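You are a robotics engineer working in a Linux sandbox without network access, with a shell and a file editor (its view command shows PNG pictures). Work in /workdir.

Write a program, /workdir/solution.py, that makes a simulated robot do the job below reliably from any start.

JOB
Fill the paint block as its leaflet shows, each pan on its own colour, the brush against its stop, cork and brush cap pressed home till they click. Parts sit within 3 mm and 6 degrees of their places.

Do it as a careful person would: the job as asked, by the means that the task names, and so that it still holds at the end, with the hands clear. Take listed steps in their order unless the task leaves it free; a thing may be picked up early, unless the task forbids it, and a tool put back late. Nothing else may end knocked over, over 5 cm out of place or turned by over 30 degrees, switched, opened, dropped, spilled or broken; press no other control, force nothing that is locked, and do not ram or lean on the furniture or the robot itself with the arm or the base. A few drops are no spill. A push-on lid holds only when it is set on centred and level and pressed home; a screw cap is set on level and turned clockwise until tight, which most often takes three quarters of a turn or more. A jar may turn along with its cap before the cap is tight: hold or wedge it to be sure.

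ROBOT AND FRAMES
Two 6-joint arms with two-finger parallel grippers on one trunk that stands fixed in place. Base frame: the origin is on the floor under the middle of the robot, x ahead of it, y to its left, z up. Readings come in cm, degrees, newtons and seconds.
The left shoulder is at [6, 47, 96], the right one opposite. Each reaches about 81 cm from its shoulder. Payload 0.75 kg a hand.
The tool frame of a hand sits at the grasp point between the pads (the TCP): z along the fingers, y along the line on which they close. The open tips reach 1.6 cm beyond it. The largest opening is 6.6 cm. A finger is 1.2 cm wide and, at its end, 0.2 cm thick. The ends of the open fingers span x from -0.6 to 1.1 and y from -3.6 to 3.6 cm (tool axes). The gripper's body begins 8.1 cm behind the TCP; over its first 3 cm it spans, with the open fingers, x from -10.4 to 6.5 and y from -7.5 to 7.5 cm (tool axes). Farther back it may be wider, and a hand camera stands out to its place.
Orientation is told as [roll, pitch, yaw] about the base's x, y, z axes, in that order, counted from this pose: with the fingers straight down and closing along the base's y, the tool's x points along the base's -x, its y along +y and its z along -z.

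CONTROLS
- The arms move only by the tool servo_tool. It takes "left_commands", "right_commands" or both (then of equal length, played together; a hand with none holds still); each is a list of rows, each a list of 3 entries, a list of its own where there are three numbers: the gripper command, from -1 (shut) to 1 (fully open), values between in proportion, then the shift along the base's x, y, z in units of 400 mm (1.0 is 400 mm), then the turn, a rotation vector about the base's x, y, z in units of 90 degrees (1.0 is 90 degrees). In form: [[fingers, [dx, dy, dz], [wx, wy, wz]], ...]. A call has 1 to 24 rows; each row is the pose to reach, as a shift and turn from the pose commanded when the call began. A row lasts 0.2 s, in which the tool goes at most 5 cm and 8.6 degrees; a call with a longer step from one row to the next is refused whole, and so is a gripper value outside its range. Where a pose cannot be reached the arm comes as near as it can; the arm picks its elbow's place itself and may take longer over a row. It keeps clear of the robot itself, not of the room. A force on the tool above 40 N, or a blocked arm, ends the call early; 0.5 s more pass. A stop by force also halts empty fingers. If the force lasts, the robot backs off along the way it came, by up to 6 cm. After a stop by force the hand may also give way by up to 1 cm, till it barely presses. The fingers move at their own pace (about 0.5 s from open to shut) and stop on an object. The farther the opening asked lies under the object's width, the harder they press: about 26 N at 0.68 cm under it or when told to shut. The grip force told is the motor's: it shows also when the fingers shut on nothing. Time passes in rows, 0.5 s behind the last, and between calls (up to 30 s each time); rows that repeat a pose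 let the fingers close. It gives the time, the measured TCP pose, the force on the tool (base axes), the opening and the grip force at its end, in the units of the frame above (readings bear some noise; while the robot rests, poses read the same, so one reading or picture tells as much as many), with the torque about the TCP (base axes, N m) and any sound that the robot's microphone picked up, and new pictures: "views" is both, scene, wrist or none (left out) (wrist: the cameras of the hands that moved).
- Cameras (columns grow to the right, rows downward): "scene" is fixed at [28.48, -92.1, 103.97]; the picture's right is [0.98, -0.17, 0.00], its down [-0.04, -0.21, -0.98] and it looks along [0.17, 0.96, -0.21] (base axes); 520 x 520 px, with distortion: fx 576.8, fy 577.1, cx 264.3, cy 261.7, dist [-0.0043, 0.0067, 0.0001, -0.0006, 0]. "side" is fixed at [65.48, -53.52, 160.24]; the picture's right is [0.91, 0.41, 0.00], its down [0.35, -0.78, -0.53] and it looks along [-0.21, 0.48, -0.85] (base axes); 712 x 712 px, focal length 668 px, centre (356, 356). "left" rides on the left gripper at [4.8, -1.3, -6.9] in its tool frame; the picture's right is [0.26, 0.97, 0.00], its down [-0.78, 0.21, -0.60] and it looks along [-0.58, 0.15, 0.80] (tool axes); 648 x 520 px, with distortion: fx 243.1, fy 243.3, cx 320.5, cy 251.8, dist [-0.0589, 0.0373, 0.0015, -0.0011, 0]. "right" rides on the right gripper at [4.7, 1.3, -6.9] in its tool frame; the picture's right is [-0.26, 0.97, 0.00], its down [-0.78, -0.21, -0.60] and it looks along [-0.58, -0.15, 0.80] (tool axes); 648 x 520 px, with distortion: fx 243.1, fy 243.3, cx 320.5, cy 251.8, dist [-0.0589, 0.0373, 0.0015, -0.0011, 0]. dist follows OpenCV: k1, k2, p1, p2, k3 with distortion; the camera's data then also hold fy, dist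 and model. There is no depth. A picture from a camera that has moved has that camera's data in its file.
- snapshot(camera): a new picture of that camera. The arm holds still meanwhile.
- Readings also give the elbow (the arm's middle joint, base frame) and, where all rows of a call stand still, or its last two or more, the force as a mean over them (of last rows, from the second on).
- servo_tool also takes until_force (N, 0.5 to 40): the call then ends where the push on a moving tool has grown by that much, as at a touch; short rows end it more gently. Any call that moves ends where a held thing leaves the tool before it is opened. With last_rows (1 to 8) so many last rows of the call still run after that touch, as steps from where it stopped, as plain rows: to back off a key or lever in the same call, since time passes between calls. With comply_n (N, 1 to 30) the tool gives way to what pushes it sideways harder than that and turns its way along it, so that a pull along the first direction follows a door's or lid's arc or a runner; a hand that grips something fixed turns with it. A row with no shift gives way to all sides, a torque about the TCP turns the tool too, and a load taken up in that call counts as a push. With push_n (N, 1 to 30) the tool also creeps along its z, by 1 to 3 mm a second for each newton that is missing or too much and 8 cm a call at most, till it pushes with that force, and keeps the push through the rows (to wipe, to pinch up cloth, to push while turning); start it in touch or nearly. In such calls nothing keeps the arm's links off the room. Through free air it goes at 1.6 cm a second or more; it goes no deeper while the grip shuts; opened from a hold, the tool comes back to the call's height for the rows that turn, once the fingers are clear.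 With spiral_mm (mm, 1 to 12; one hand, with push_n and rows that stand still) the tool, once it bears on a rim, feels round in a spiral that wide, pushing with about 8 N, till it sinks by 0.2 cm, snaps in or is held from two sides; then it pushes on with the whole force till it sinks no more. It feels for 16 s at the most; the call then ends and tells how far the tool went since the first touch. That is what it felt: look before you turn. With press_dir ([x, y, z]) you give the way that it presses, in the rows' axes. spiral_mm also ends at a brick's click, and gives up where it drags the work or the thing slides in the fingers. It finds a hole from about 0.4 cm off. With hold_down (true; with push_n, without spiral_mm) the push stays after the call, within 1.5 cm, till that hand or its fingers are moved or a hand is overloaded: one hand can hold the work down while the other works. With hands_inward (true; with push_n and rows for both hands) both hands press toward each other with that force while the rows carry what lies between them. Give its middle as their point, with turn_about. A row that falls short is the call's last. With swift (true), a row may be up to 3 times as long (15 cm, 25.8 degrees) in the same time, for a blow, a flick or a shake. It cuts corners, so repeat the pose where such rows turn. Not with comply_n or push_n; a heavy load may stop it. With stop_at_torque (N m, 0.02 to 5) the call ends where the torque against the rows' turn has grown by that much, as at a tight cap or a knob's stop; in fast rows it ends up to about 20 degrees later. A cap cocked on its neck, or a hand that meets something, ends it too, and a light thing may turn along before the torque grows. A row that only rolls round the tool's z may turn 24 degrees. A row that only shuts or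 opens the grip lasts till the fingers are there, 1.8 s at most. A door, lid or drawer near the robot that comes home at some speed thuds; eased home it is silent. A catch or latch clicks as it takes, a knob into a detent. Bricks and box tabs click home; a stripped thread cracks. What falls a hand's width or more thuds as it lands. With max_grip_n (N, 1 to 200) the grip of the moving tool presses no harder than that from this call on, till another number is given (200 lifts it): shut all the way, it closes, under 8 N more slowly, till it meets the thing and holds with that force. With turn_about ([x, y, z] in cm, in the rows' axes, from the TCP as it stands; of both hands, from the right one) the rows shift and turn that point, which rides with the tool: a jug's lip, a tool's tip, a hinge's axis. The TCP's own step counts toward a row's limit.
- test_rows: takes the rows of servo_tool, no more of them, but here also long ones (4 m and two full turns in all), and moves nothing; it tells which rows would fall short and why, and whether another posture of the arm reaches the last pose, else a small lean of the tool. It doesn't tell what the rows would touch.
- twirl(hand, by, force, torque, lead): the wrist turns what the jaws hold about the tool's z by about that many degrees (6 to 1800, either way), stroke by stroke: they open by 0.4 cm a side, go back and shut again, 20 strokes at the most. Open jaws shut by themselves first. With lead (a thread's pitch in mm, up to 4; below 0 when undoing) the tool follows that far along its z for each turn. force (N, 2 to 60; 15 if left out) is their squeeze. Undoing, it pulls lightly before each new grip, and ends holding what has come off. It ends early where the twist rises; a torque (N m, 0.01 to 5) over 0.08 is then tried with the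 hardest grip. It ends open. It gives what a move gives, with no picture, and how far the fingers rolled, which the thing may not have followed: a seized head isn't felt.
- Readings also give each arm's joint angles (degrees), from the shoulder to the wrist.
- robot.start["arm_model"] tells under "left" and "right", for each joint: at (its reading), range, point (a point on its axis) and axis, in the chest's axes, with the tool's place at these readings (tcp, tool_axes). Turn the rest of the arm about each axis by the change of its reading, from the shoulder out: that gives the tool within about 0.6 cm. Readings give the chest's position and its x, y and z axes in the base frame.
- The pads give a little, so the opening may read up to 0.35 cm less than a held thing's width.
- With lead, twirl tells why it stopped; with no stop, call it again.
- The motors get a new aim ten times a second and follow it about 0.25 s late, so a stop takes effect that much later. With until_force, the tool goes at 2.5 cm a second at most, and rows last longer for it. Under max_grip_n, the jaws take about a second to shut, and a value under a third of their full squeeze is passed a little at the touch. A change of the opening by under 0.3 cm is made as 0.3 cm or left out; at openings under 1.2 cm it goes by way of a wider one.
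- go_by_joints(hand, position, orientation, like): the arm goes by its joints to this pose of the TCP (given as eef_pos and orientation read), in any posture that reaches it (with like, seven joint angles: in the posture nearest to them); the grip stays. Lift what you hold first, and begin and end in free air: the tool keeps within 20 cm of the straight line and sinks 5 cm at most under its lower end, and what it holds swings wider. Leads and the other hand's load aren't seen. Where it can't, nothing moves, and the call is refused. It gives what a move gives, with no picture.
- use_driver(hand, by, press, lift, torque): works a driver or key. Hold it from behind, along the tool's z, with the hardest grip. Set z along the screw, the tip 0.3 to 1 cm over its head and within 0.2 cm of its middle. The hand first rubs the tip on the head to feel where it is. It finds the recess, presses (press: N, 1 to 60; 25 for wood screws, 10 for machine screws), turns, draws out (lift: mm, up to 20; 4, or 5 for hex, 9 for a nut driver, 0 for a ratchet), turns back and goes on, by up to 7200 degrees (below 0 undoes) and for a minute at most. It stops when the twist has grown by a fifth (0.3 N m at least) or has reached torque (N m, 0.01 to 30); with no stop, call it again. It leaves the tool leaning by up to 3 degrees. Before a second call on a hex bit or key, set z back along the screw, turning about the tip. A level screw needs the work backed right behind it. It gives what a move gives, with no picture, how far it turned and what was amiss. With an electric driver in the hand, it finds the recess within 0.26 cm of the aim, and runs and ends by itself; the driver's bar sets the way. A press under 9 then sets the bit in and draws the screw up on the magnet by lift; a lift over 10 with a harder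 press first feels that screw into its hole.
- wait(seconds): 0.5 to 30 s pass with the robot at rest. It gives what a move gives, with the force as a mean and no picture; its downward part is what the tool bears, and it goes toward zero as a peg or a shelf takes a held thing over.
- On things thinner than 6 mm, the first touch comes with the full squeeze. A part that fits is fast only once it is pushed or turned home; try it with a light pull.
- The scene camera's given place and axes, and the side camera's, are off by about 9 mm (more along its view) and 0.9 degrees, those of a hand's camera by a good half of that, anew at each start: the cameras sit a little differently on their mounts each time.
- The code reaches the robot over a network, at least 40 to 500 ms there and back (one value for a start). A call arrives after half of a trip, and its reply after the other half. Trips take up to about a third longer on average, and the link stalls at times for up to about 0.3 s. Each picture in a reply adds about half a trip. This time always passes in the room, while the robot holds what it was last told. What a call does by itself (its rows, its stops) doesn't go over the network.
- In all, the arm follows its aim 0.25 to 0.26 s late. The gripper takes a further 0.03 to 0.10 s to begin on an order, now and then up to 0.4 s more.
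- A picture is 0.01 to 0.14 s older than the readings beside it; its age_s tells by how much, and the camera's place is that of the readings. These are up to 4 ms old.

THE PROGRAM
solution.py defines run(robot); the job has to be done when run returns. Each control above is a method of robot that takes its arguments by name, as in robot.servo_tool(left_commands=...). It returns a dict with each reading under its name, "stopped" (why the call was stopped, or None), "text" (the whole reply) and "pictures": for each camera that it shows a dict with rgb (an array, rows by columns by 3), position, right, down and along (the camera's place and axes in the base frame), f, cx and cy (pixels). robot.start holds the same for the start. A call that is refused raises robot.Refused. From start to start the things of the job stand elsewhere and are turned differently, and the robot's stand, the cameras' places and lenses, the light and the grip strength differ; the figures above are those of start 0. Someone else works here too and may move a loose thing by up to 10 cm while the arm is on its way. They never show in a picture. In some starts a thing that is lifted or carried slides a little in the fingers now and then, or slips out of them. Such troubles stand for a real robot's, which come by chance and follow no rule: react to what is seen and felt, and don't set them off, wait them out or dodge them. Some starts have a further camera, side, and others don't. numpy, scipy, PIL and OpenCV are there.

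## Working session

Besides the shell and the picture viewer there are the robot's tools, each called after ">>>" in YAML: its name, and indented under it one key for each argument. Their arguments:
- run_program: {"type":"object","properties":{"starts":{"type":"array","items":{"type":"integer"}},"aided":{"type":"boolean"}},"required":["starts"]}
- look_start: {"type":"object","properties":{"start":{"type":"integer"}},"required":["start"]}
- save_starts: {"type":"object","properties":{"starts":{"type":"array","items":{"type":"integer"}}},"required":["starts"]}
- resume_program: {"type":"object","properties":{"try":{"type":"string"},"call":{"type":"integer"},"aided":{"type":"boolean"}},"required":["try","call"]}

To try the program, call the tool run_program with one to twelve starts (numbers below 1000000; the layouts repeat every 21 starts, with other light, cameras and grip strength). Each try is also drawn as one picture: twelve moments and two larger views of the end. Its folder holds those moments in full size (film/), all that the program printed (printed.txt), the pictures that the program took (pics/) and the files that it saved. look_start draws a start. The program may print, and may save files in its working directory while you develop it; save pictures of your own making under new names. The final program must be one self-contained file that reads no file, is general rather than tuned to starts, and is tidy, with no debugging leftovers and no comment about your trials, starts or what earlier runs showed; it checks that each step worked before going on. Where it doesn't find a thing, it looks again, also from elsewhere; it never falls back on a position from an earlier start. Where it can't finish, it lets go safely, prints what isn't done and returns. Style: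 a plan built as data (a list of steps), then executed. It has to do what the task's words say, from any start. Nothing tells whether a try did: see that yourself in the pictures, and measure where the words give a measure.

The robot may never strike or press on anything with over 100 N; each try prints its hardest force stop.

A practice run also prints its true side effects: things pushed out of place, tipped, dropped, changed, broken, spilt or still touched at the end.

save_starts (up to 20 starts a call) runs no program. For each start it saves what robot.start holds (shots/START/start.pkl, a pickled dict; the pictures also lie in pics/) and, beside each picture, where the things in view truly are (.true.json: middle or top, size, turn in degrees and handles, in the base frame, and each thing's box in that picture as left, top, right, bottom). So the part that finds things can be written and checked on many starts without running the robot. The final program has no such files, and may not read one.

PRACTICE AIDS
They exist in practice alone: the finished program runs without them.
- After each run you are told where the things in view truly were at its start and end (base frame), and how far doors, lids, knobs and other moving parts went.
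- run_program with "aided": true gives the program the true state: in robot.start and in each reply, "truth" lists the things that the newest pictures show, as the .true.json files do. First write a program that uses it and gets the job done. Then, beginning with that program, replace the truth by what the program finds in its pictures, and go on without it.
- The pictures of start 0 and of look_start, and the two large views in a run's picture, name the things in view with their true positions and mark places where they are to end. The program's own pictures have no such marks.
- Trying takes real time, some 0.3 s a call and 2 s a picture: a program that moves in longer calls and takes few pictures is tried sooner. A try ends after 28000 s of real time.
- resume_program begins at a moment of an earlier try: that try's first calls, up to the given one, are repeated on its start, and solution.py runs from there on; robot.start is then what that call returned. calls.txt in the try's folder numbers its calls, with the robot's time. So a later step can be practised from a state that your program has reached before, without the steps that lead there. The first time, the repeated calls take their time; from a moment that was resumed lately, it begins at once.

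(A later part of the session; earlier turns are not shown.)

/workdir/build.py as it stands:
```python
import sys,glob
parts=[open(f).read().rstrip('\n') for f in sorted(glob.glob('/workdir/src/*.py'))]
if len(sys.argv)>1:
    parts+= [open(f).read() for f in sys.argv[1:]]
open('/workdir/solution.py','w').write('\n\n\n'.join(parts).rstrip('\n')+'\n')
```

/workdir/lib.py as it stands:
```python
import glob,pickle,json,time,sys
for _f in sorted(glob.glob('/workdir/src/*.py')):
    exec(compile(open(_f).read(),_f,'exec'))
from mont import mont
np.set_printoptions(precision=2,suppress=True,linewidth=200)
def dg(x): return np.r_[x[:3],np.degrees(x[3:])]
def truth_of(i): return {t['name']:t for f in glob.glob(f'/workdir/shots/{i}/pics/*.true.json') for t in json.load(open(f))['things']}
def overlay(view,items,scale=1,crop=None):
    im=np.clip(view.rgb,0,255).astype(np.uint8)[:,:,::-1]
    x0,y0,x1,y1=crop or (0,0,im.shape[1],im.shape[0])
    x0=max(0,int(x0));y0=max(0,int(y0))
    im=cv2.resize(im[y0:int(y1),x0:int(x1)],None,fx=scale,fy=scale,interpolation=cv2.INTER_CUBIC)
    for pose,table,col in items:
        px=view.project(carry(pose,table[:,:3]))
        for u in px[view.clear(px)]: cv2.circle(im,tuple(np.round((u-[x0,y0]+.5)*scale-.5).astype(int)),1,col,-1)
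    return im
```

```bash
cd /workdir && cat src/h_*.py src/i_*.py
```

```text
# ---------------------------------------------------------------- keeping track of the table

BLOCK_BODY = box_corners((*-BLOCK_HALF, -BLOCK_HEIGHT), (*BLOCK_HALF, 0))

# Where each hand looks over the table from (x, y, lean in degrees), and where it waits.
LOOKOUTS = {"left": [(39, 28, 10), (50, 28, 30), (49, 6, 30), (39, 6, 10)],
            "right": [(39, -36, 10), (50, -36, 30), (49, -10, 30), (39, -10, 10)]}
PARKING = {"left": (30, 36, 92), "right": (30, -36, 92)}


class Scene:
    """What is known of the table, and the arms' ways of looking at it and moving over it."""

    def __init__(self, robot):
        self.arms = self.left, self.right = [Arm(robot, side) for side in LOOKOUTS]
        self.survey = self.bench = None
        self.loose = {}                                 # poses of the parts that lie about
        self.lost = {}                                  # last poses of the parts that are not where they were
        self.seated = set()                             # names of the parts that are home

    @property
    def block(self):
        return self.survey.block

    def home(self, name):
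        return self.block @ HOMES[name]

    def bodies(self, names=SIZES):
        poses = dict({name: self.home(name) for name in self.seated}, **self.loose)
        return [carry(pose, body_points(name)) for name, pose in poses.items() if name in names]

    def relief(self, *without):
        """The heights of all things over the table, leaving out the named ones."""
        if self.bench is None:
            return np.full(MAP.shape[:2], 2 * CLUTTER, np.float32)
        bodies, clutter = self.bodies(set(SIZES) - set(without)), self.bench.clutter
        if "block" not in without:
            bodies += [carry(self.block, body) for body in [BLOCK_BODY] + FITTINGS]
        if "brush" in without and "brush" in self.loose:
            clutter = clutter & (grown(relief_of(self.bodies(["brush"])), 4.0) == 0)
        return np.maximum(np.maximum(self.bench.leaflet, clutter * np.float32(CLUTTER)), relief_of(bodies))

    def on_block(self, point, margin=0.0):
        return (abs(carry(inv(self.block), point)[:2]) < BLOCK_HALF + margin).all()

    # ------------------------------------------------------------ moving

    def park(self, arm):
        if not arm.parked:
            point = np.array(PARKING[arm.side], float)
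            self.travel(arm, tool_at(point, arm.bearing(point), 0.15), alone=False)
            arm.parked = True

    def travel(self, arm, goal, alone=True, look=False):
        """Up, across and down to a pose, as low as the things on the way allow. The other arm leaves first."""
        if alone:
            self.park(self.right if arm is self.left else self.left)
        relief, start = grown(self.relief(), 0.8), arm.pose
        points = hand_points(arm.reading("grip_width") if arm.part else max(arm.width, arm.reading("grip_width")))
        if arm.part:
            points = np.vstack([points, carry(arm.held, body_points(arm.part))])
        for level in np.arange(min(start[2, 3], goal[2, 3]), TABLE + 26, 0.75):
            ends = [arm.within_reach(shifted(pose, UP * (level - pose[2, 3]))) if level > pose[2, 3] else pose
                    for pose in (start, goal)]
            first, last = arm.joints_for(ends[0], arm.joints), arm.joints_for(ends[1])
            first = arm.joints if ends[0] is start else first
            if first is None or last is None:
                continue
            across = np.linspace(first, last, 2 + int(abs(last - first).max() / np.radians(1.2)))
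            if headroom(relief, np.array([arm.pose_at(joints) for joints in across]), points).min() > 0.7:
                up = [] if ends[0] is start else arm.line(ends[0], 1.2) + [first]
                down = [] if ends[1] is goal else [last] + arm.line(goal, 1.2, last)
                steps = np.ceil((abs(last - first) / np.radians([3.5, 4, 6, 7, 7, 7])).max())
                ease = np.linspace(0, 1, int(steps) + 3)[1:, None]
                across = list(first + (last - first) * (ease + 3 * ease ** 2 - 2 * ease ** 3) / 2)
                return arm.follow(up + across + down, rest=2 if look else 1, look=look)
        raise Trouble(f"the {arm.side} arm has no free way there")

    def view_from(self, arm, point, distance, lean=15, swerve=0):
        """Goes to where the hand's camera sees a point from about this far and this side, and takes a picture."""
        ways = [(pitch, side) for pitch in range(0, 55, 5) for side in range(-45, 46, 15)]
        tools = np.array([tool_at(point, arm.bearing(point) + np.radians(side), np.radians(pitch))
                          @ frame(origin=(-1, 0, -distance)) for pitch, side in ways])
        costs = abs(np.array(ways) - (lean, swerve)) @ (1, 0.5)
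        best = cheapest(arm, tools, costs, grown(self.relief(), 1.0) + 1, OPEN)[1]
        if best is None:
            raise Trouble(f"the {arm.side} hand can't get a look there")
        self.travel(arm, tools[best], look=True)
        return hand_view(arm)

    def nearest_arm(self, point):
        return min(self.arms, key=lambda arm: norm(point - arm.chain.shoulder))

    # ------------------------------------------------------------ looking

    def overview(self, arm, shift=(0, 0, 0)):
        """Pictures of the arm's half of the table."""
        views = []
        arm.width = arm.width if arm.part else OPEN
        for x, y, lean in LOOKOUTS[arm.side]:
            tools = (tool_at(np.add((x, y, TABLE + 14.5), shift), 0, pitch) for pitch in np.radians(range(lean, 60, 2)))
            self.travel(arm, next(tool for tool in tools if arm.spare(tool) > 0), look=True)
            if arm.mount is arm.drawn_mount:
                mount, share = find_mount(arm, View(arm.reply["pictures"][arm.side]))
                arm.mount = mount if share > 0.7 else arm.mount
            views.append(hand_view(arm))
        return views

    def look_over(self):
        """Finds the block, learns the arms' errors from it, finds the parts and maps the table."""
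        views = self.overview(self.left) + self.overview(self.right)
        found = search_block(views)
        if found is None:
            views += self.overview(self.right, (-4, 8, 2)) + self.overview(self.left, (-4, -8, 2))
            found = search_block(views)
        if found is None:
            raise Trouble("the block is not in sight")
        self.survey = Survey(self.arms, place_of(found[0].pose @ found[1].pose))
        self.survey.update(*found)
        for view in views:
            if view is not found[0]:
                self.learn_from(view)
        self.map_table(views)
        for arm in (self.right, self.left):
            for distance, lean, swerve in ((15, 10, 0), (11, 30, 30), (10, 10, -30), (12, 30, -15)):
                views.append(self.view_from(arm, self.block[:3, 3], distance, lean, swerve))
                self.learn_from(views[-1])
        self.map_table(views)
        self.loose = find_parts(views, list(SIZES), lambda point: not self.on_block(point))
        self.lost = {name: None for name in SIZES if name not in self.loose}
        self.map_table(views)

    def learn_from(self, view):
        settle(view)
        fit = fit_block(view, self.block, slack=2.0)
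        if fit.share < 0.85:
            place = np.r_[spot_block(view)[:2], self.survey.place[2]]
            if norm(place - self.survey.place) < 8:
                fit = fit_block(view, block_at(place), slack=2.0)
        if fit.share > 0.85 and fit.sought > 160:
            self.survey.update(view, fit)

    def map_table(self, views):
        for view in views:
            settle(view)
            read_colours(view)
        self.bench = Bench(views, [carry(self.block, BLOCK_BODY)] + self.bodies(set(SIZES) - {"brush"}))

    def hiding(self, view):
        """A mask of the parts that may hide some of the block."""
        arm, bodies = view.arm, self.bodies({"pot", "cork", "brush", "cap"} & self.seated)
        bodies += [carry(pose, body_points(name, 0.4)) for name, pose in self.loose.items() if self.on_block(pose[:3, 3])]
        if arm.part:
            bodies.append(carry(view.tool @ arm.held, body_points(arm.part, 0.3)))
        return view.cover([carry(inv(view.pose), body) for body in bodies])

    def track_block(self, view, slack=1.0):
        """Follows the block in a picture. Gives its pose as seen from there, or None if it doesn't show."""
        fit = fit_block(view, self.block, self.seated, self.hiding(view), slack)
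        if fit.sought < 45 * slack ** 2 or fit.loose_share < 0.7 or tilt(view.pose @ fit.pose) > 0.12:
            return None
        self.survey.loosen(0.3 * slack ** 2)
        self.survey.update(view, fit)
        expected, spread = inv(view.pose) @ self.block, np.diag([0.25] * 3 + [0.012] * 3) ** 2
        return view.pose @ nudged(expected, spread @ inv(spread + 4 * fit.covariance) @ gap(expected, fit.pose))

    def find_block(self, arm):
        """Looks for the block around where it was, then all over the table."""
        def pictures():
            for distance, swerve in ((15, 0), (19, 30), (19, -30)):
                yield [self.view_from(arm, self.block[:3, 3], distance, 20, swerve)]
            for each in self.arms:
                yield self.overview(each)

        for views in pictures():
            if self.track_block(views[0], slack=2.0) is not None:
                return
            found = search_block(views, self.seated)
            if found:
                self.survey.place = place_of(found[0].pose @ found[1].pose)
                self.survey.loosen(3.0)
                return self.survey.update(*found)
        raise Trouble("the block is not in sight")

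    def look(self, arm):
        """Takes in the picture of the arm's last reply: where the block is, and whether any part has gone."""
        view = hand_view(arm)
        view.block = self.track_block(view)
        read_colours(view)
        for name, pose in list(self.loose.items()):
            if shows(view, name, pose) and not self.on_block(pose[:3, 3], 3.0):
                image = view.cover([carry(inv(view.pose) @ pose, body_points(name, 0.3))], 0) > view.hidden
                if view.bare[image].mean() > 0.9:
                    self.lose(name)
        return view

    def lose(self, name):
        self.lost[name] = self.loose.pop(name)

    def recognise(self, views):
        """Looks for the lost parts in these pictures."""
        def vacant(point):
            return not self.on_block(point) and all(norm(point[:2] - pose[:2, 3]) > 2 for pose in self.loose.values())

        for view in views:
            read_colours(view)
        for name, pose in find_parts(views, list(self.lost), vacant).items():
            self.loose[name] = pose
            del self.lost[name]

    def find_lost(self):
        """Looks for lost parts around where they were, then all over the table."""
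        def pictures():
            for pose in [pose for pose in self.lost.values() if pose is not None]:
                arm = self.nearest_arm(pose[:3, 3])
                arm.width = OPEN
                yield [self.view_from(arm, pose[:3, 3] + along(arm.bearing(pose[:3, 3])) * ahead, 15, lean)
                       for ahead, lean in ((2, 25), (-4, 5))]
            for shift in ((0, 0, 0), (-5, 7, -3)):
                for arm in sorted(self.arms, key=lambda arm: arm.parked):
                    yield self.overview(arm, shift)

        for views in pictures() if self.lost else ():
            self.recognise(views)
            if not self.lost:
                return
        if self.lost:
            raise Trouble(f"not in sight: {', '.join(self.lost)}")
# ---------------------------------------------------------------- picking up and putting down

GRIP_HEIGHTS = dict({name: 0.95 for name in PAINT}, dish=1.0, pot=1.1, cork=1.35)   # of the tips over a part's foot
ROD_GRIPS = {"brush": (-0.6, np.pi, 15), "cap": (1.45, 0.0, 0)}     # where along it, bearing, best lean in degrees
STEEPEST = 33                                           # the tool's greatest lean at a well, degrees
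TIPPING_ROOM = 2.3                                      # the reach that it takes to tip a part into its well


def diameter(name):
    return 2 * SIZES[name][0]


def open_for(name):
    return min(diameter(name) + 1.6, OPEN)


def holds_for(name, steepest):
    """Ways to hold a part, the best first: a cost and the tool's pose in the part's frame."""
    if name in RODS:
        x, bearing, best = ROD_GRIPS[name]
        return [(abs(lean - best), tool_at((x, 0, -0.27), bearing, np.radians(lean)))
                for lean in sorted(range(-15, steepest, 5), key=lambda lean: abs(lean - best))]
    return [(lean, tool_at(GRIP_HEIGHTS[name] * UP, 0, np.radians(lean))) for lean in range(9, steepest + 1, 3)]


def middle(name, pose):
    return carry(pose, UP * (0 if name in RODS else SIZES[name][1] / 2))


def squared(name, pose, yaw):
    """The level pose with this yaw and the same middle."""
    return flat(*(middle(name, pose) - middle(name, np.eye(4))), yaw)


def way_to(arm, name, pose, hold, relief, reserve=0.0):
    """Of the poses that come to the same for a part, the one that suits the arm best with this hold, and its cost."""
    if name in RODS:
        angles = np.arange(-15, 16, 5)
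        poses = [squared(name, pose, heading(pose[:3, 0])) @ frame(turn(AHEAD * a)) for a in np.radians(angles)]
    else:
        angles = np.arange(-90, 91, 10)
        poses = [squared(name, pose, arm.bearing(pose[:3, 3]) + a) for a in np.radians(angles)]
    costs = abs(angles) * (2.0 if name in RODS else 0.15)
    cost, best = cheapest(arm, np.array(poses) @ hold, costs, relief, open_for(name), reserve)
    return cost, None if best is None else poses[best]


class Hands(Scene):
    """Takes parts up, carries them and sets them down."""

    def berth(self, name):
        """A part's home, the relief that the hand has to clear there, and the reach that it needs to spare."""
        relief = self.relief(name, *{"brush": ["block"], "cap": ["block", "brush"], "cork": ["pot"]}.get(name, []))
        return self.home(name), relief, 0.0 if name in RODS else TIPPING_ROOM

    def grasps(self, arm, name, berth, steepest):
        """The best grasp that also serves at the berth: cost, arm, the part's pose and the hold on it."""
        relief, best = self.relief(name), (np.inf, arm, None, None)
        for cost, hold in holds_for(name, steepest):
            if cost < best[0]:
                there = way_to(arm, name, berth[0], hold, *berth[1:])[0]
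                here, pose = way_to(arm, name, self.loose[name], hold, relief, 0.2) if there < np.inf else (there, None)
                best = min(best, (cost + there + here, arm, pose, hold), key=lambda grasp: grasp[0])
        return best

    def fetch(self, name):
        """Takes a part in a hold that can also put it home; one that lies badly for that is first set aside."""
        if any(arm.part for arm in self.arms):
            raise Trouble("a hand is not free")
        for _ in range(8):
            self.find_lost()
            home, relief, reserve = self.berth(name)
            cost, arm, pose, hold = min((self.grasps(arm, name, (home, relief, reserve), STEEPEST)
                                         for arm in ([self.right] if name in RODS else self.arms)),
                                        key=lambda grasp: grasp[0] + 3 * grasp[1].parked)
            if cost == np.inf:
                self.set_aside(name, self.block)
            elif self.pick(arm, name, pose, hold):
                return arm
        raise Trouble(f"the {name} can't be taken in a way that serves")

    def free_spots(self, arm, name, near, block, keep_out=np.False_):
        """Poses on the cloth, with costs, for a part on its way to a block that will stand at `block`."""
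        radius = SIZES[name][1] / 2 + 0.3 if name in RODS else SIZES[name][0]
        room = room_in(self.bench.cloth & (self.relief(name) == 0) & ~keep_out) - radius
        takers, home = [self.right] if name in RODS else self.arms, (block @ HOMES[name])[:3, 3]
        onward = np.min([np.maximum(each.lean_for(MAP) - 12, 0) + 3 * max(each.lean_for(home) - 18, 0)
                         for each in takers], axis=0)
        costs = (onward + 0.5 * arm.lean_for(MAP) + 12 * np.maximum(2.6 - room, 0)
                 + 0.3 * norm(MAP - near, axis=-1) + np.where(room < 1.3, np.inf, 0))
        for _ in range(6):
            if costs.min() < np.inf:
                point = MAP[np.unravel_index(costs.argmin(), costs.shape)] + UP * (0.65 if name in RODS else 0)
                yield costs.min(), flat(*point, arm.bearing(point) + (np.pi if name == "brush" else 0))
                costs[norm(MAP - point, axis=-1) < 4] = np.inf

    def set_aside(self, name, block, keep_out=np.False_):
        """Moves a part to a free spot that is easy to reach."""
        options, point = [], self.loose[name][:3, 3]
        for arm in self.arms:
            for cost, spot in self.free_spots(arm, name, point, block, keep_out) if arm.lean_for(point) < 58 else ():
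                grasp = self.grasps(arm, name, (spot, self.relief(name), 0.5), 54)
                if grasp[0] < np.inf:
                    options.append((cost + grasp[0], *grasp[1:], spot))
                    break
        if not options:
            raise Trouble(f"the {name} is out of reach")
        _, arm, pose, hold, spot = min(options, key=lambda option: option[0])
        if self.pick(arm, name, pose, hold):
            self.put_down(arm, [spot])

    def sight(self, view, name):
        """Fits a loose part anew in a close picture; one that is not there counts as lost."""
        if name in self.loose:
            pose = self.loose[name]
            fit = fit_seated(view, name, pose) if self.on_block(pose[:3, 3]) else fit_lying(view, name, pose, 1.2)
            self.loose[name] = fit.world
            if fit.merit < 0.3:
                self.loose[name] = pose
                self.lose(name)
        if self.lost:
            self.recognise([view])

    def pick(self, arm, name, pose, hold):
        """Takes a part that lies at about this pose. Tells False if a last look shows that it lies elsewhere."""
        height = 1.8 if name in RODS else SIZES[name][1]
        arm.width = open_for(name)
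        self.travel(arm, shifted(pose @ hold, UP * (height + 1.5)), look=True)
        before = self.loose[name]
        self.sight(self.look(arm), name)
        if self.lost:
            return False
        now = self.loose[name]
        shift = middle(name, now) - middle(name, before)
        yaw = wrap(heading(now[:3, 0]) - heading(before[:3, 0])) if name in RODS else 0.0
        if norm(shift) > 1.2 or abs(yaw) > 0.2:
            return False
        pose = nudged(pose, np.r_[shift, 0, 0, yaw])
        arm.descend(pose @ hold, height - 0.6)
        if abs(arm.grip(0) + 0.13 - diameter(name)) > 0.3:
            raise Trouble(f"the {name} is not between the fingers")
        arm.part, arm.held = name, inv(arm.pose) @ pose
        arm.held[1, 3] = 0
        del self.loose[name]
        return True

    def feel(self, view):
        """Fits the held part anew, since it may have slid in the fingers, and tells whether that worked."""
        arm = view.arm
        if abs(arm.reading("grip_width") + 0.13 - diameter(arm.part)) > 0.4:
            raise Trouble(f"the {arm.part} has slipped")
        turns = [0.01 if arm.part in RODS else 1.5, 8, 1.5]
        for sweep in (0.4, 1.0):
            fit = fit_part(view, arm.part, view.tool @ arm.held, [sweep, 0.06, sweep / 2], turns, [sweep, 0, sweep],
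                           view.tool[:3, :3] if arm.part not in RODS else None)
            if fit.share > 0.6:
                arm.held = inv(view.tool) @ fit.world
                return True
        return False

    def let_go(self, arm):
        """Opens the fingers, lifts them and takes a picture of the part."""
        name = arm.part
        self.loose[name] = arm.pose @ arm.held
        arm.part = None
        arm.grip(diameter(name) + (0.9 if name == "brush" else 1.3))
        arm.lift(3.5 if name in RODS else SIZES[name][1] + 1, look=True)

    def put_down(self, arm, spots):
        """Sets the held part down on the first of these spots that the hand can get to."""
        name, relief = arm.part, self.relief()
        poses = (way_to(arm, name, spot, inv(arm.held), relief, -0.8)[1] for spot in spots)
        pose = next((pose for pose in poses if pose is not None), None)
        if pose is None:
            raise Trouble(f"there is no room to put the {name} down")
        self.travel(arm, shifted(pose, UP * 1.2) @ inv(arm.held), look=True)
        self.feel(self.look(arm))
        arm.move(shifted(pose, -UP * 0.1) @ inv(arm.held), 0.3)
        self.let_go(arm)
        self.sight(self.look(arm), name)

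    def recover(self):
        """After a trouble: frees and lifts the hands, and sets down what one of them still holds."""
        for arm in sorted(self.arms, key=lambda arm: arm.part is not None):
            if arm.parked:
                continue
            if arm.part and abs(arm.reading("grip_width") + 0.13 - diameter(arm.part)) > 0.4:
                self.lost[arm.part], arm.part = arm.pose @ arm.held, None
            if not arm.part and arm.width == 0 and arm.reading("grip_width") > 0.5:
                arm.grip(arm.reading("grip_width") + 1.3)
            arm.lift(2.5)
            if arm.part:
                self.put_down(arm, (spot for _, spot in self.free_spots(arm, arm.part, arm.pose[:3, 3], self.block)))
```

```bash
cd /workdir && cat src/j_*.py src/k_*.py src/l_*.py; cat t11.py; cat kv.py
```

```text
# ---------------------------------------------------------------- drawing the block within easy reach

STEADY = np.array([-8.4, BED, 0.0])                     # where the left hand holds the block down
WALLS = [(np.array(WELLS[a][:2]), np.array(WELLS[b][:2]), {a, b}) for a in PAINT for b in PAINT
         if 0 < norm(np.subtract(WELLS[a], WELLS[b])) < 6.5]


def beyond_block(places, points):
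    """How far points lie outside the block when it stands at these places."""
    offsets = (points[:, 0] + 1j * points[:, 1] - (places[..., :1] + 1j * places[..., 1:2])) * np.exp(-1j * places[..., 2:])
    return np.hypot(np.maximum(abs(offsets.real) - BLOCK_HALF[0], 0), np.maximum(abs(offsets.imag) - BLOCK_HALF[1], 0))


def extent(step):
    """How far a step of the block's place moves its edge."""
    return norm(step[..., :2], axis=-1) + 12 * abs(step[..., 2])


def routes_from(place, front):
    """Routes of two straight legs to places where the brush's bed faces the robot: start, corner and end."""
    yaw = np.clip(wrap(place[2] + np.pi / 2), -0.17, 0.17) - np.pi / 2
    yaw = place[2] + wrap(yaw - place[2])
    ends = np.array([(*place[:2], yaw)] + [(x, y, yaw) for x in front + np.arange(9.5, 22, 1.5) for y in range(-16, 9, 2)])
    shares = np.array([(a, b, c) for a in (0, 0.5, 1) for b in (0, 0.5, 1) for c in (0, 0.5, 1)])
    corners = place + shares * (ends[:, None] - place)
    return np.stack(np.broadcast_arrays(place, corners, ends[:, None]), 2)


def course(routes):
    return np.concatenate([np.linspace(routes[..., k, :], routes[..., k + 1, :], 8, axis=-2) for k in (0, 1)], -2)


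class Dragging(Hands):
    """The far wells are at the edge of the arms' reach, so the block is drawn nearer before it is filled."""

    def efforts(self, ends):
        """For each place of the block: the work with each round part if it is left or set aside, and the rest."""
        def lean(arm, point):
            return arm.lean_for(np.array([carry(block_at(end), point) for end in ends]))

        left, aside = {}, {}
        for name in set(GRIP_HEIGHTS) & set(self.loose):
            leans = np.array([lean(arm, HOMES[name][:3, 3]) for arm in self.arms])
            strain = 0.04 * np.maximum(leans - 10, 0) + 0.5 * np.maximum(leans - 20, 0)
            far = np.array([[arm.lean_for(self.loose[name][:3, 3]) > STEEPEST - 3] for arm in self.arms])
            left[name], aside[name] = (strain + far).min(0), strain.min(0) + 1
        rest = sum(0.5 * np.maximum(lean(arm, point) - most, 0) for arm, point, most in (
            (self.right, HOMES["brush"][:3, 3], 12), (self.right, (3, BED, 0), 0), (self.left, STEADY, 28)))
        return left, aside, rest

    def best_route(self):
        """The route that makes the least work in all, and the parts that stand in its way."""
        place = self.survey.place
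        routes = routes_from(place, self.bench.front)
        places = course(routes)
        fixed = (self.relief("block", *(set(SIZES) - {"brush"})) > 0).astype(np.uint8)
        border = MAP[fixed > cv2.erode(fixed, disc(CELL))][::4]
        border = border[norm(border[:, :2] - (place[:2] + (self.bench.front + 12, 0)) / 2, axis=1) < 30]
        room = np.array([beyond_block(each, border).min(-1) for each in places])
        left, aside, rest = self.efforts(routes[:, 0, 2])
        legs = extent(np.diff(routes, axis=2))
        costs = (rest[:, None] + (0.02 * legs + 0.5 * (legs > 1.0)).sum(-1)
                 + 10 * np.maximum(np.minimum(room[..., 0], 1.5) - 0.2 - room.min(-1), 0)
                 + 2 * np.maximum(self.bench.front + 9 - places[..., 0].min(-1), 0))
        blocked = {}
        for name in set(self.loose) - {"brush"}:
            radius = 2.2 if name == "cap" else SIZES[name][0]
            clear = beyond_block(places, self.loose[name][None, :2, 3])[..., 0] - radius
            blocked[name] = clear.min(-1) < np.minimum(clear[..., 0] - 0.2, 0.9)
            costs += np.where(blocked[name], *(each.get(name, np.full(len(rest), usual))[:, None]
                                               for each, usual in ((aside, 2), (left, 0))))
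        best = np.unravel_index(costs.argmin(), costs.shape)
        return routes[best], [name for name in blocked if blocked[name][best]]

    def draw_block_near(self):
        self.find_lost()
        for _ in range(30):
            route, in_way = self.best_route()
            legs = extent(np.diff(route, axis=0))
            if legs.sum() < 1.5:
                return
            if in_way:
                swept_over = relief_of([carry(block_at(place), BLOCK_BODY) for place in course(route)])
                name = max(in_way, key=lambda name: abs(self.loose[name][1, 3]) - self.loose[name][0, 3])
                self.set_aside(name, block_at(route[2]), grown(swept_over, 0.5) > 0)
            else:
                self.drag(route[1] if legs[0] > 1.0 else route[2])
            self.find_lost()
        raise Trouble("the block doesn't come near")

    def best_stroke(self, goal):
        """The pinch of a wall between two wells that takes the block farthest: arm, hold, opening and end place."""
        places = np.linspace(self.survey.place, goal, 9)
        blocks, relief, strokes = np.array([block_at(place) for place in places]), self.relief("block"), []
        for a, b, names in WALLS:
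            for lean in range(-10, 41, 10) if not names & self.seated else ():
                hold = tool_at(np.r_[(a + b) / 2, -0.3], heading(b - a) - np.pi / 2, np.radians(lean))
                tools = blocks @ hold
                crowded = crowding(shifted(tools, UP * 0.3), relief, norm(b - a))
                for arm in self.arms:
                    good = (arm.spare(tools) > 0.6) & (crowded < 10)
                    last = np.argmin(np.r_[good, False]) - 1
                    if last > 0:
                        cost = 0.05 * abs(lean) + 0.1 * norm(a + b) + 0.5 * arm.parked - 0.3 * norm(b - a) - 2 * last
                        strokes.append((cost, arm, hold, norm(b - a) - 0.1, tools[:last + 1], places[last]))
        for _, arm, hold, opening, tools, end in sorted(strokes, key=lambda stroke: stroke[0]):
            joints = [arm.joints_for(tool) for tool in tools]
            if all(each is not None for each in joints) and abs(np.diff(joints, axis=0)).max() < 0.5:
                return arm, hold, opening, end
        raise Trouble("the block can't be pinched")

    def drag(self, goal):
        """One stroke toward a place."""
        arm, hold, arm.width, end = self.best_stroke(goal)
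        before = self.survey.place
        self.travel(arm, shifted(self.block @ hold, UP * 4), look=True)
        if self.look(arm).block is None:
            self.find_block(arm)
            return
        if self.lost or extent(self.survey.place - before) > 2:
            return
        arm.descend(self.block @ hold, 0.8)
        wall = arm.width + 0.1 - 2.9
        if abs(arm.grip(0) - wall) > 0.4:
            raise Trouble("the block's wall is not between the fingers")
        hold = inv(self.block) @ arm.pose
        count = int(extent(end - self.survey.place) / 0.7) + 2
        try:
            arm.follow(arm.through([block_at(place) @ hold for place in np.linspace(self.survey.place, end, count)]), 2)
        finally:
            self.survey.place = place_of(arm.pose @ inv(hold))
            self.survey.loosen(2.0)
        arm.grip(wall + 2)
        arm.lift(5, look=True)
        if self.track_block(hand_view(arm), slack=2.0) is None:
            self.find_block(arm)
# ---------------------------------------------------------------- the steps of the job

def way_in(name):
    """A round part's way home in three moves, each a list of (ahead, up, tipped in degrees) from its home.

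    It comes tipped, so that its low edge dips into the well and is led to the middle by the well's far wall.
    """
    if name == "cork":
        return [(-0.1, 1.36, 5)], [(-0.1 + 0.02 * k, 1.36 - 0.2 * k, 5) for k in range(1, 6)], [(0, -0.04, 0)]
    low = 0.1 * SIZES[name][0]
    slide = zip(np.interp(range(9), [0, 3, 8], [-0.3, -0.28, 0.12]), np.interp(range(9), [0, 3, 8], [0.9 + low, 0.65, 0.25]))
    return [(-0.3, 1.0 + low, 6)], [(x, z, 6) for x, z in slide], [(-0.1 if name == "pot" else 0, 0.05, 0)]


def offset(ahead, up, tipped=0, aside=0):
    return frame(turn(LEFT * np.radians(tipped)), (ahead, aside, up))


class Job(Dragging):
    def bring(self, arm, over):
        """Carries the held part to a pose near its home and looks at both. Gives its home as seen from there."""
        name = arm.part
        for _ in range(3):
            home, relief, reserve = self.berth(name)
            pose = way_to(arm, name, home, inv(arm.held), relief - 0.2, reserve - 1.25)[1]
            if pose is None:
                raise Trouble(f"the {name} can't be put home as it is held")
            seat = inv(self.block) @ pose
            self.travel(arm, pose @ over @ inv(arm.held), look=True)
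            view = self.look(arm)
            if not self.feel(view):
                raise Trouble(f"the {name} sits badly in the fingers")
            if view.block is None:
                self.find_block(arm)
            elif norm(gap(arm.pose @ arm.held, view.block @ seat @ over)[:3]) < 1.2:
                return view.block @ seat
        raise Trouble(f"the {name} doesn't come over its place")

    def guide(self, arm, home, moves, step=0.3):
        """Leads the held part through poses near its home, one call for each list of them."""
        for move in moves:
            tools = [home @ offset(*point) @ inv(arm.held) for point in move]
            arm.follow(arm.line(tools[0], step) if len(tools) == 1 else arm.through(tools))

    def insert(self, name):
        """Fetches a round part and lets go of it in its place."""
        arm = self.fetch(name)
        moves = way_in(name)
        self.guide(arm, self.bring(arm, offset(0, moves[0][0][1] + 0.9, moves[0][0][2])), moves)
        self.let_go(arm)
        return arm

    def inspect(self, arm, name):
        """How a part sits: its pose relative to its home, from the picture just taken or else from a new one."""
        self.loose[name] = self.home(name)
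        view = self.look(arm)
        if view.block is None:
            self.find_block(arm)
            self.loose[name] = self.home(name)
            self.view_from(arm, middle(name, self.home(name)), 7)
            view = self.look(arm)
        home = (self.block if view.block is None else view.block) @ HOMES[name]
        fit = fit_seated(view, name, home)
        if fit.merit < 0.3:
            self.lose(name)
            raise Trouble(f"the {name} is not in its place")
        self.loose[name] = fit.world
        return inv(home) @ fit.world

    def settle_in(self, name):
        self.seated.add(name)
        del self.loose[name]

    def touch(self, arm, point, alone=True, lean=10):
        """Brings the shut fingertips down to a point."""
        ways = [(pitch, side) for pitch in range(lean, 42, 4) for side in range(-60, 61, 20)]
        tools = np.array([tool_at(point, arm.bearing(point) + np.radians(side), np.radians(pitch)) for pitch, side in ways])
        best = cheapest(arm, shifted(tools, UP * 0.8), abs(np.array(ways)) @ (1, 0.3), self.relief(), 0, 0.5)[1]
        if best is None:
            raise Trouble(f"the {arm.side} fingertips can't get there")
        arm.width = 0
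        self.travel(arm, shifted(tools[best], UP * 1.5), alone)
        arm.descend(tools[best], 0.7)

    def seat(self, name):
        """A pan, the dish or the pot goes into its well; if it sticks aslant, its high side is pushed down."""
        radius, height = SIZES[name]
        arm = self.insert(name)
        for pushes_left in (2, 1, 0):
            miss = self.inspect(arm, name)
            if is_home(miss):
                return self.settle_in(name)
            if not pushes_left or tilt(miss) < 0.04:
                raise Trouble(f"the {name} doesn't sit in its well")
            pose = self.loose[name]
            high = -unit(pose[:3, 2] * (1, 1, 0))
            self.touch(arm, carry(pose, UP * height) + high * (radius / 2 if name in PAINT else radius - 0.15))
            arm.move(shifted(arm.pose, -0.6 * UP - 0.4 * high), 0.2)
            arm.lift(1.5)
            arm.width = open_for(name)
            arm.lift(1.5, look=True)

    def cork(self):
        """The cork is set on the pot and pressed till it clicks."""
        for arm in self.arms:
            arm.clicked = False
        arm = self.insert("cork")
        self.inspect(arm, "cork")
        for _ in range(2):
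            pose = self.loose["cork"]
            self.touch(arm, carry(pose, UP * (SIZES["cork"][1] - 0.1)) - pose[:3, 2] * (1, 1, 0) * 5)
            for force in (6, 11, 16, 22, 28):
                press({arm: -UP * force})
                if arm.clicked:
                    break
            press({arm: np.zeros(3)})
            arm.lift(1.5)
            arm.width = open_for("cork")
            arm.lift(2.0, look=True)
            if is_home(self.inspect(arm, "cork")) and arm.clicked:
                return self.settle_in("cork")
        raise Trouble("the cork doesn't click home")

    def lay_brush(self):
        """The brush is laid between its pegs and slid against its stop."""
        arm = self.fetch("brush")
        home = self.bring(arm, offset(0.6, 1.8))
        self.guide(arm, home, [[(0.6, 0.8)], [(0.6, 0.15)], [(-0.35, 0.15)], [(-0.35, -0.05)]])
        self.let_go(arm)
        miss = self.inspect(arm, "brush")
        if abs(miss[:3, 3]).max() > 0.3 or angle_between(miss[:3, 0], AHEAD) > 0.06:
            raise Trouble("the brush doesn't lie against its stop")
        self.brush_tip = carry(miss, (6.3, 0, 0))[1]
        self.settle_in("brush")

    def find_mouth(self):
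        """Looks at an end of the cap from the front; the mouth is the dark one."""
        self.find_lost()
        arm, pose = self.right, self.loose["cap"]
        ways = [(end, side, lean) for end in (0, 180) for side in (-30, -15, 0, 15, 30) for lean in (25, 35)]
        tools = np.array([tool_at(pose[:3, 3], heading(pose[:3, 0]) + np.radians(end + side), np.radians(lean))
                          @ frame(origin=(1.0, 0, -4.5)) for end, side, lean in ways])
        best = cheapest(arm, tools, abs(np.array(ways) - (0, 0, 35)) @ (0, 1, 1), self.relief() + 1, OPEN)[1]
        if best is None:
            raise Trouble("the cap's ends can't be seen")
        arm.width = OPEN
        self.travel(arm, tools[best], look=True)
        view = self.look(arm)
        self.sight(view, "cap")
        if "cap" not in self.loose or norm(gap(pose, self.loose["cap"])[:3]) > 1.5:
            raise Trouble("the cap has moved")
        pose = self.loose["cap"]
        if (view.pose[:3, 3] - pose[:3, 3]) @ pose[:3, 0] > 0:
            pose = pose @ flat(0, 0, 0, np.pi)
        self.loose["cap"] = pose if shows_mouth(view, pose) else pose @ flat(0, 0, 0, np.pi)

    def cap_brush(self):
        """The cap is slid over the brush's tip and pressed till it clicks, while the left hand holds the block."""
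        self.find_mouth()
        arm = self.fetch("cap")
        home, y = self.bring(arm, offset(4.6, 1.5)), self.brush_tip
        self.touch(self.left, carry(self.block, STEADY), alone=False, lean=22)
        press({self.left: -UP * 15})
        arm.clicked = False
        self.guide(arm, home, [[(4.6, 0.05, 0, y)], [(3.05, 0.05, 0, y)], [(2.9, 0.55, 0, y)], [(1.8, 0.55, 0, y)],
                               [(1.6, 0)], [(0.6, 0)]], 0.25)
        inward = -self.block[:3, 0]
        for force in (3, 6, 8, 10, 12):
            if not arm.clicked:
                press({arm: inward * force - UP, self.left: -UP * 15 - inward * force})
        press({arm: np.zeros(3), self.left: -UP * 15})
        self.let_go(arm)
        press({self.left: np.zeros(3)})
        self.left.lift(4)
        if not arm.clicked:
            raise Trouble("the cap doesn't click home")
        self.settle_in("cap")

    def withdraw(self):
        for arm in self.arms:
            self.park(arm)
# ---------------------------------------------------------------- the plan

PLAN = [("look over the table", Job.look_over),
        ("draw the block near", Job.draw_block_near),
        *[(f"seat the {name} pan", Job.seat, name) for name in PAINT],
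        ("seat the dish", Job.seat, "dish"),
        ("seat the pot", Job.seat, "pot"),
        ("cork the pot", Job.cork),
        ("lay the brush against its stop", Job.lay_brush),
        ("cap the brush", Job.cap_brush)]
ATTEMPTS = 4


def attempt(robot, title, action, *arguments):
    """Runs an action and tells whether it went through."""
    try:
        action(*arguments)
        return True
    except (Trouble, robot.Refused) as trouble:
        print(f"{title}: {trouble}")
        return False


def run(robot):
    job, steps = Job(robot), list(PLAN)
    while steps:
        title, action, *arguments = steps[0]
        for _ in range(ATTEMPTS):
            if attempt(robot, title, action, job, *arguments):
                steps.pop(0)
                break
            attempt(robot, "make safe", job.recover)
        else:
            break
    attempt(robot, "withdraw", job.withdraw)
    print("not done: " + "; ".join(step[0] for step in steps) if steps else "the paint block is filled")
from sv import *
import sys
start=pickle.load(open('runs/015_start7/log.pkl','rb'))[0]
class Sim(Job):
    def pick(s,arm,name,pose,hold):
        arm.part,arm.held=name,inv(hold);s.out.append(f"{name[:3]}{arm.side[0].upper()}{round(np.degrees(tilt(hold@frame(FINGERS_DOWN))))}");del s.loose[name]
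        for a in s.arms:a.parked=a is not arm
        return True
    def put_down(s,arm,spot):
        assert way_to(arm,arm.part,spot,inv(arm.held),s.relief(),-.3)[1] is not None
        s.loose[arm.part]=spot;arm.part=None;s.out[-1]+=f">({spot[0,3]:.0f},{spot[1,3]:.0f})"
    def drag(s,goal):
        arm,hold,o,end=s.best_stroke(goal);s.survey.place=end;s.out.append(f"DRAG{arm.side[0].upper()}{round(np.degrees(tilt(hold@frame(FINGERS_DOWN))))}({end[0]:.0f},{end[1]:.0f},{np.degrees(end[2]):.0f})")
for i in map(int,sys.argv[1:]):
    T=truth_of(i)
    if i+21<40:T={**truth_of(i+21),**T}
    j=Sim(Fake(start));j.out=[];b=T['paint block'];j.survey=Survey(j.arms,[*b['centre'][:2],np.radians(b['yaw'])])
    for n,f in NAMES.items():
        if f in T:t=T[f];j.loose[n]=flat(*t['centre'][:2],74+LYING.get(n,0),np.radians(t.get('yaw',0)-(90 if n=='brush' else 0)))
    if 'brush' in j.loose and j.loose['brush'][1,0]>0:j.loose['brush']=j.loose['brush']@flat(0,0,0,np.pi)
    B=Bench.__new__(Bench);j.bench=B;B.front=35.5;l=T.get('paint set leaflet');x0=l['centre'][0]-9.65 if l else carry(j.block,BLOCK_BODY)[:,0].max()+2.5;y0=l['centre'][1] if l else b['centre'][1]
    X,Y=MAP[...,0],MAP[...,1];B.leaflet=(np.maximum(X-x0,0)*2.3*(abs(Y-y0)<21)).astype(np.float32);r=T['brush rest']
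    rest=relief_of([carry(flat(*r['centre'],np.radians(r['yaw'])),box_corners([-4,-2.6,0],[4,2.6,1]))])>0
    B.cloth=(X>35.5)&(Y>-54)&(Y<max(p[1,3] for p in j.loose.values())+4)&(B.leaflet==0)&~rest;B.clutter=~B.cloth&(X>37);t0=time.time();p0=j.survey.place*[1,1,57.3]
    try:
        j.draw_block_near();j.out.append('|')
        for n in SIZES:
            if n in j.loose:a=j.fetch(n);a.part=None;j.seated.add(n)
    except Trouble as e:j.out.append(f'TROUBLE {e}')
    print(i,p0.round(),' '.join(j.out),f'{time.time()-t0:.0f}s',flush=True)
from lib import *
def kview(k):
    v=View(k['pic']);v.hidden=np.unpackbits(k['hidden']).reshape(v.hidden.shape);v.cloth=k['cloth'];v.tool=k['tool']
    if v.cloth is not None:v.bare=(colour_gap(v.smooth,"cloth",v.cloth)<0.75).astype(np.uint8)
    return v
def keeps(run,i):return pickle.load(open(f'runs/{run}_start{i}/keep.pkl','rb'))
def crop(v,P,r,size=300,items=()):
    c=v.pixels(P[:3,3]);im=overlay(v,items,size/(2*r),(c[0]-r,c[1]-r,c[0]+r,c[1]+r));return im
```

```bash
cd /workdir && sed -i 's/    def put_down(s,arm,spot):/    def put_down(s,arm,spot):\n        spot=spot[0]/' t11.py && python t11.py 0 3 8 && python build.py dev_log.py && python -c "import ast;ast.parse(open('solution.py').read())" && nproc
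```

```text
0 [ 55.  -7. -98.] broL9>(48,20) redR9>(46,-24) greL12>(58,22) DRAGR30(55,-3,-98) DRAGL30(45,2,-98) | redR24 oraL18 yelL9 bluL15 purL9 pinL21 blaL9 broL9 greL9 disR9 potR12 corR12 bruR15 capR0 3s
3 [ 59.   1. -89.] greL9>(52,19) potR15>(49,-14) DRAGR40(45,4,-89) | redL18 oraL21 yelL12 bluL12 purL9 pinL12 blaL9 broL9 greL9 disR9 potR18 corR18 bruR15 capR0 2s
8 [ 58. -10. -84.] redL9>(47,21) disR9>(40,-25) greL15>(55,17) pinL42>(52,22) DRAGR40(58,0,-84) DRAGL40(58,2,-84) DRAGL30(45,2,-84) | redL21 oraL18 yelL9 bluL18 purL9 pinL9 blaL9 broL9 greL9 disR9 potR15 corR18 bruR15 capR0 4s
2
```

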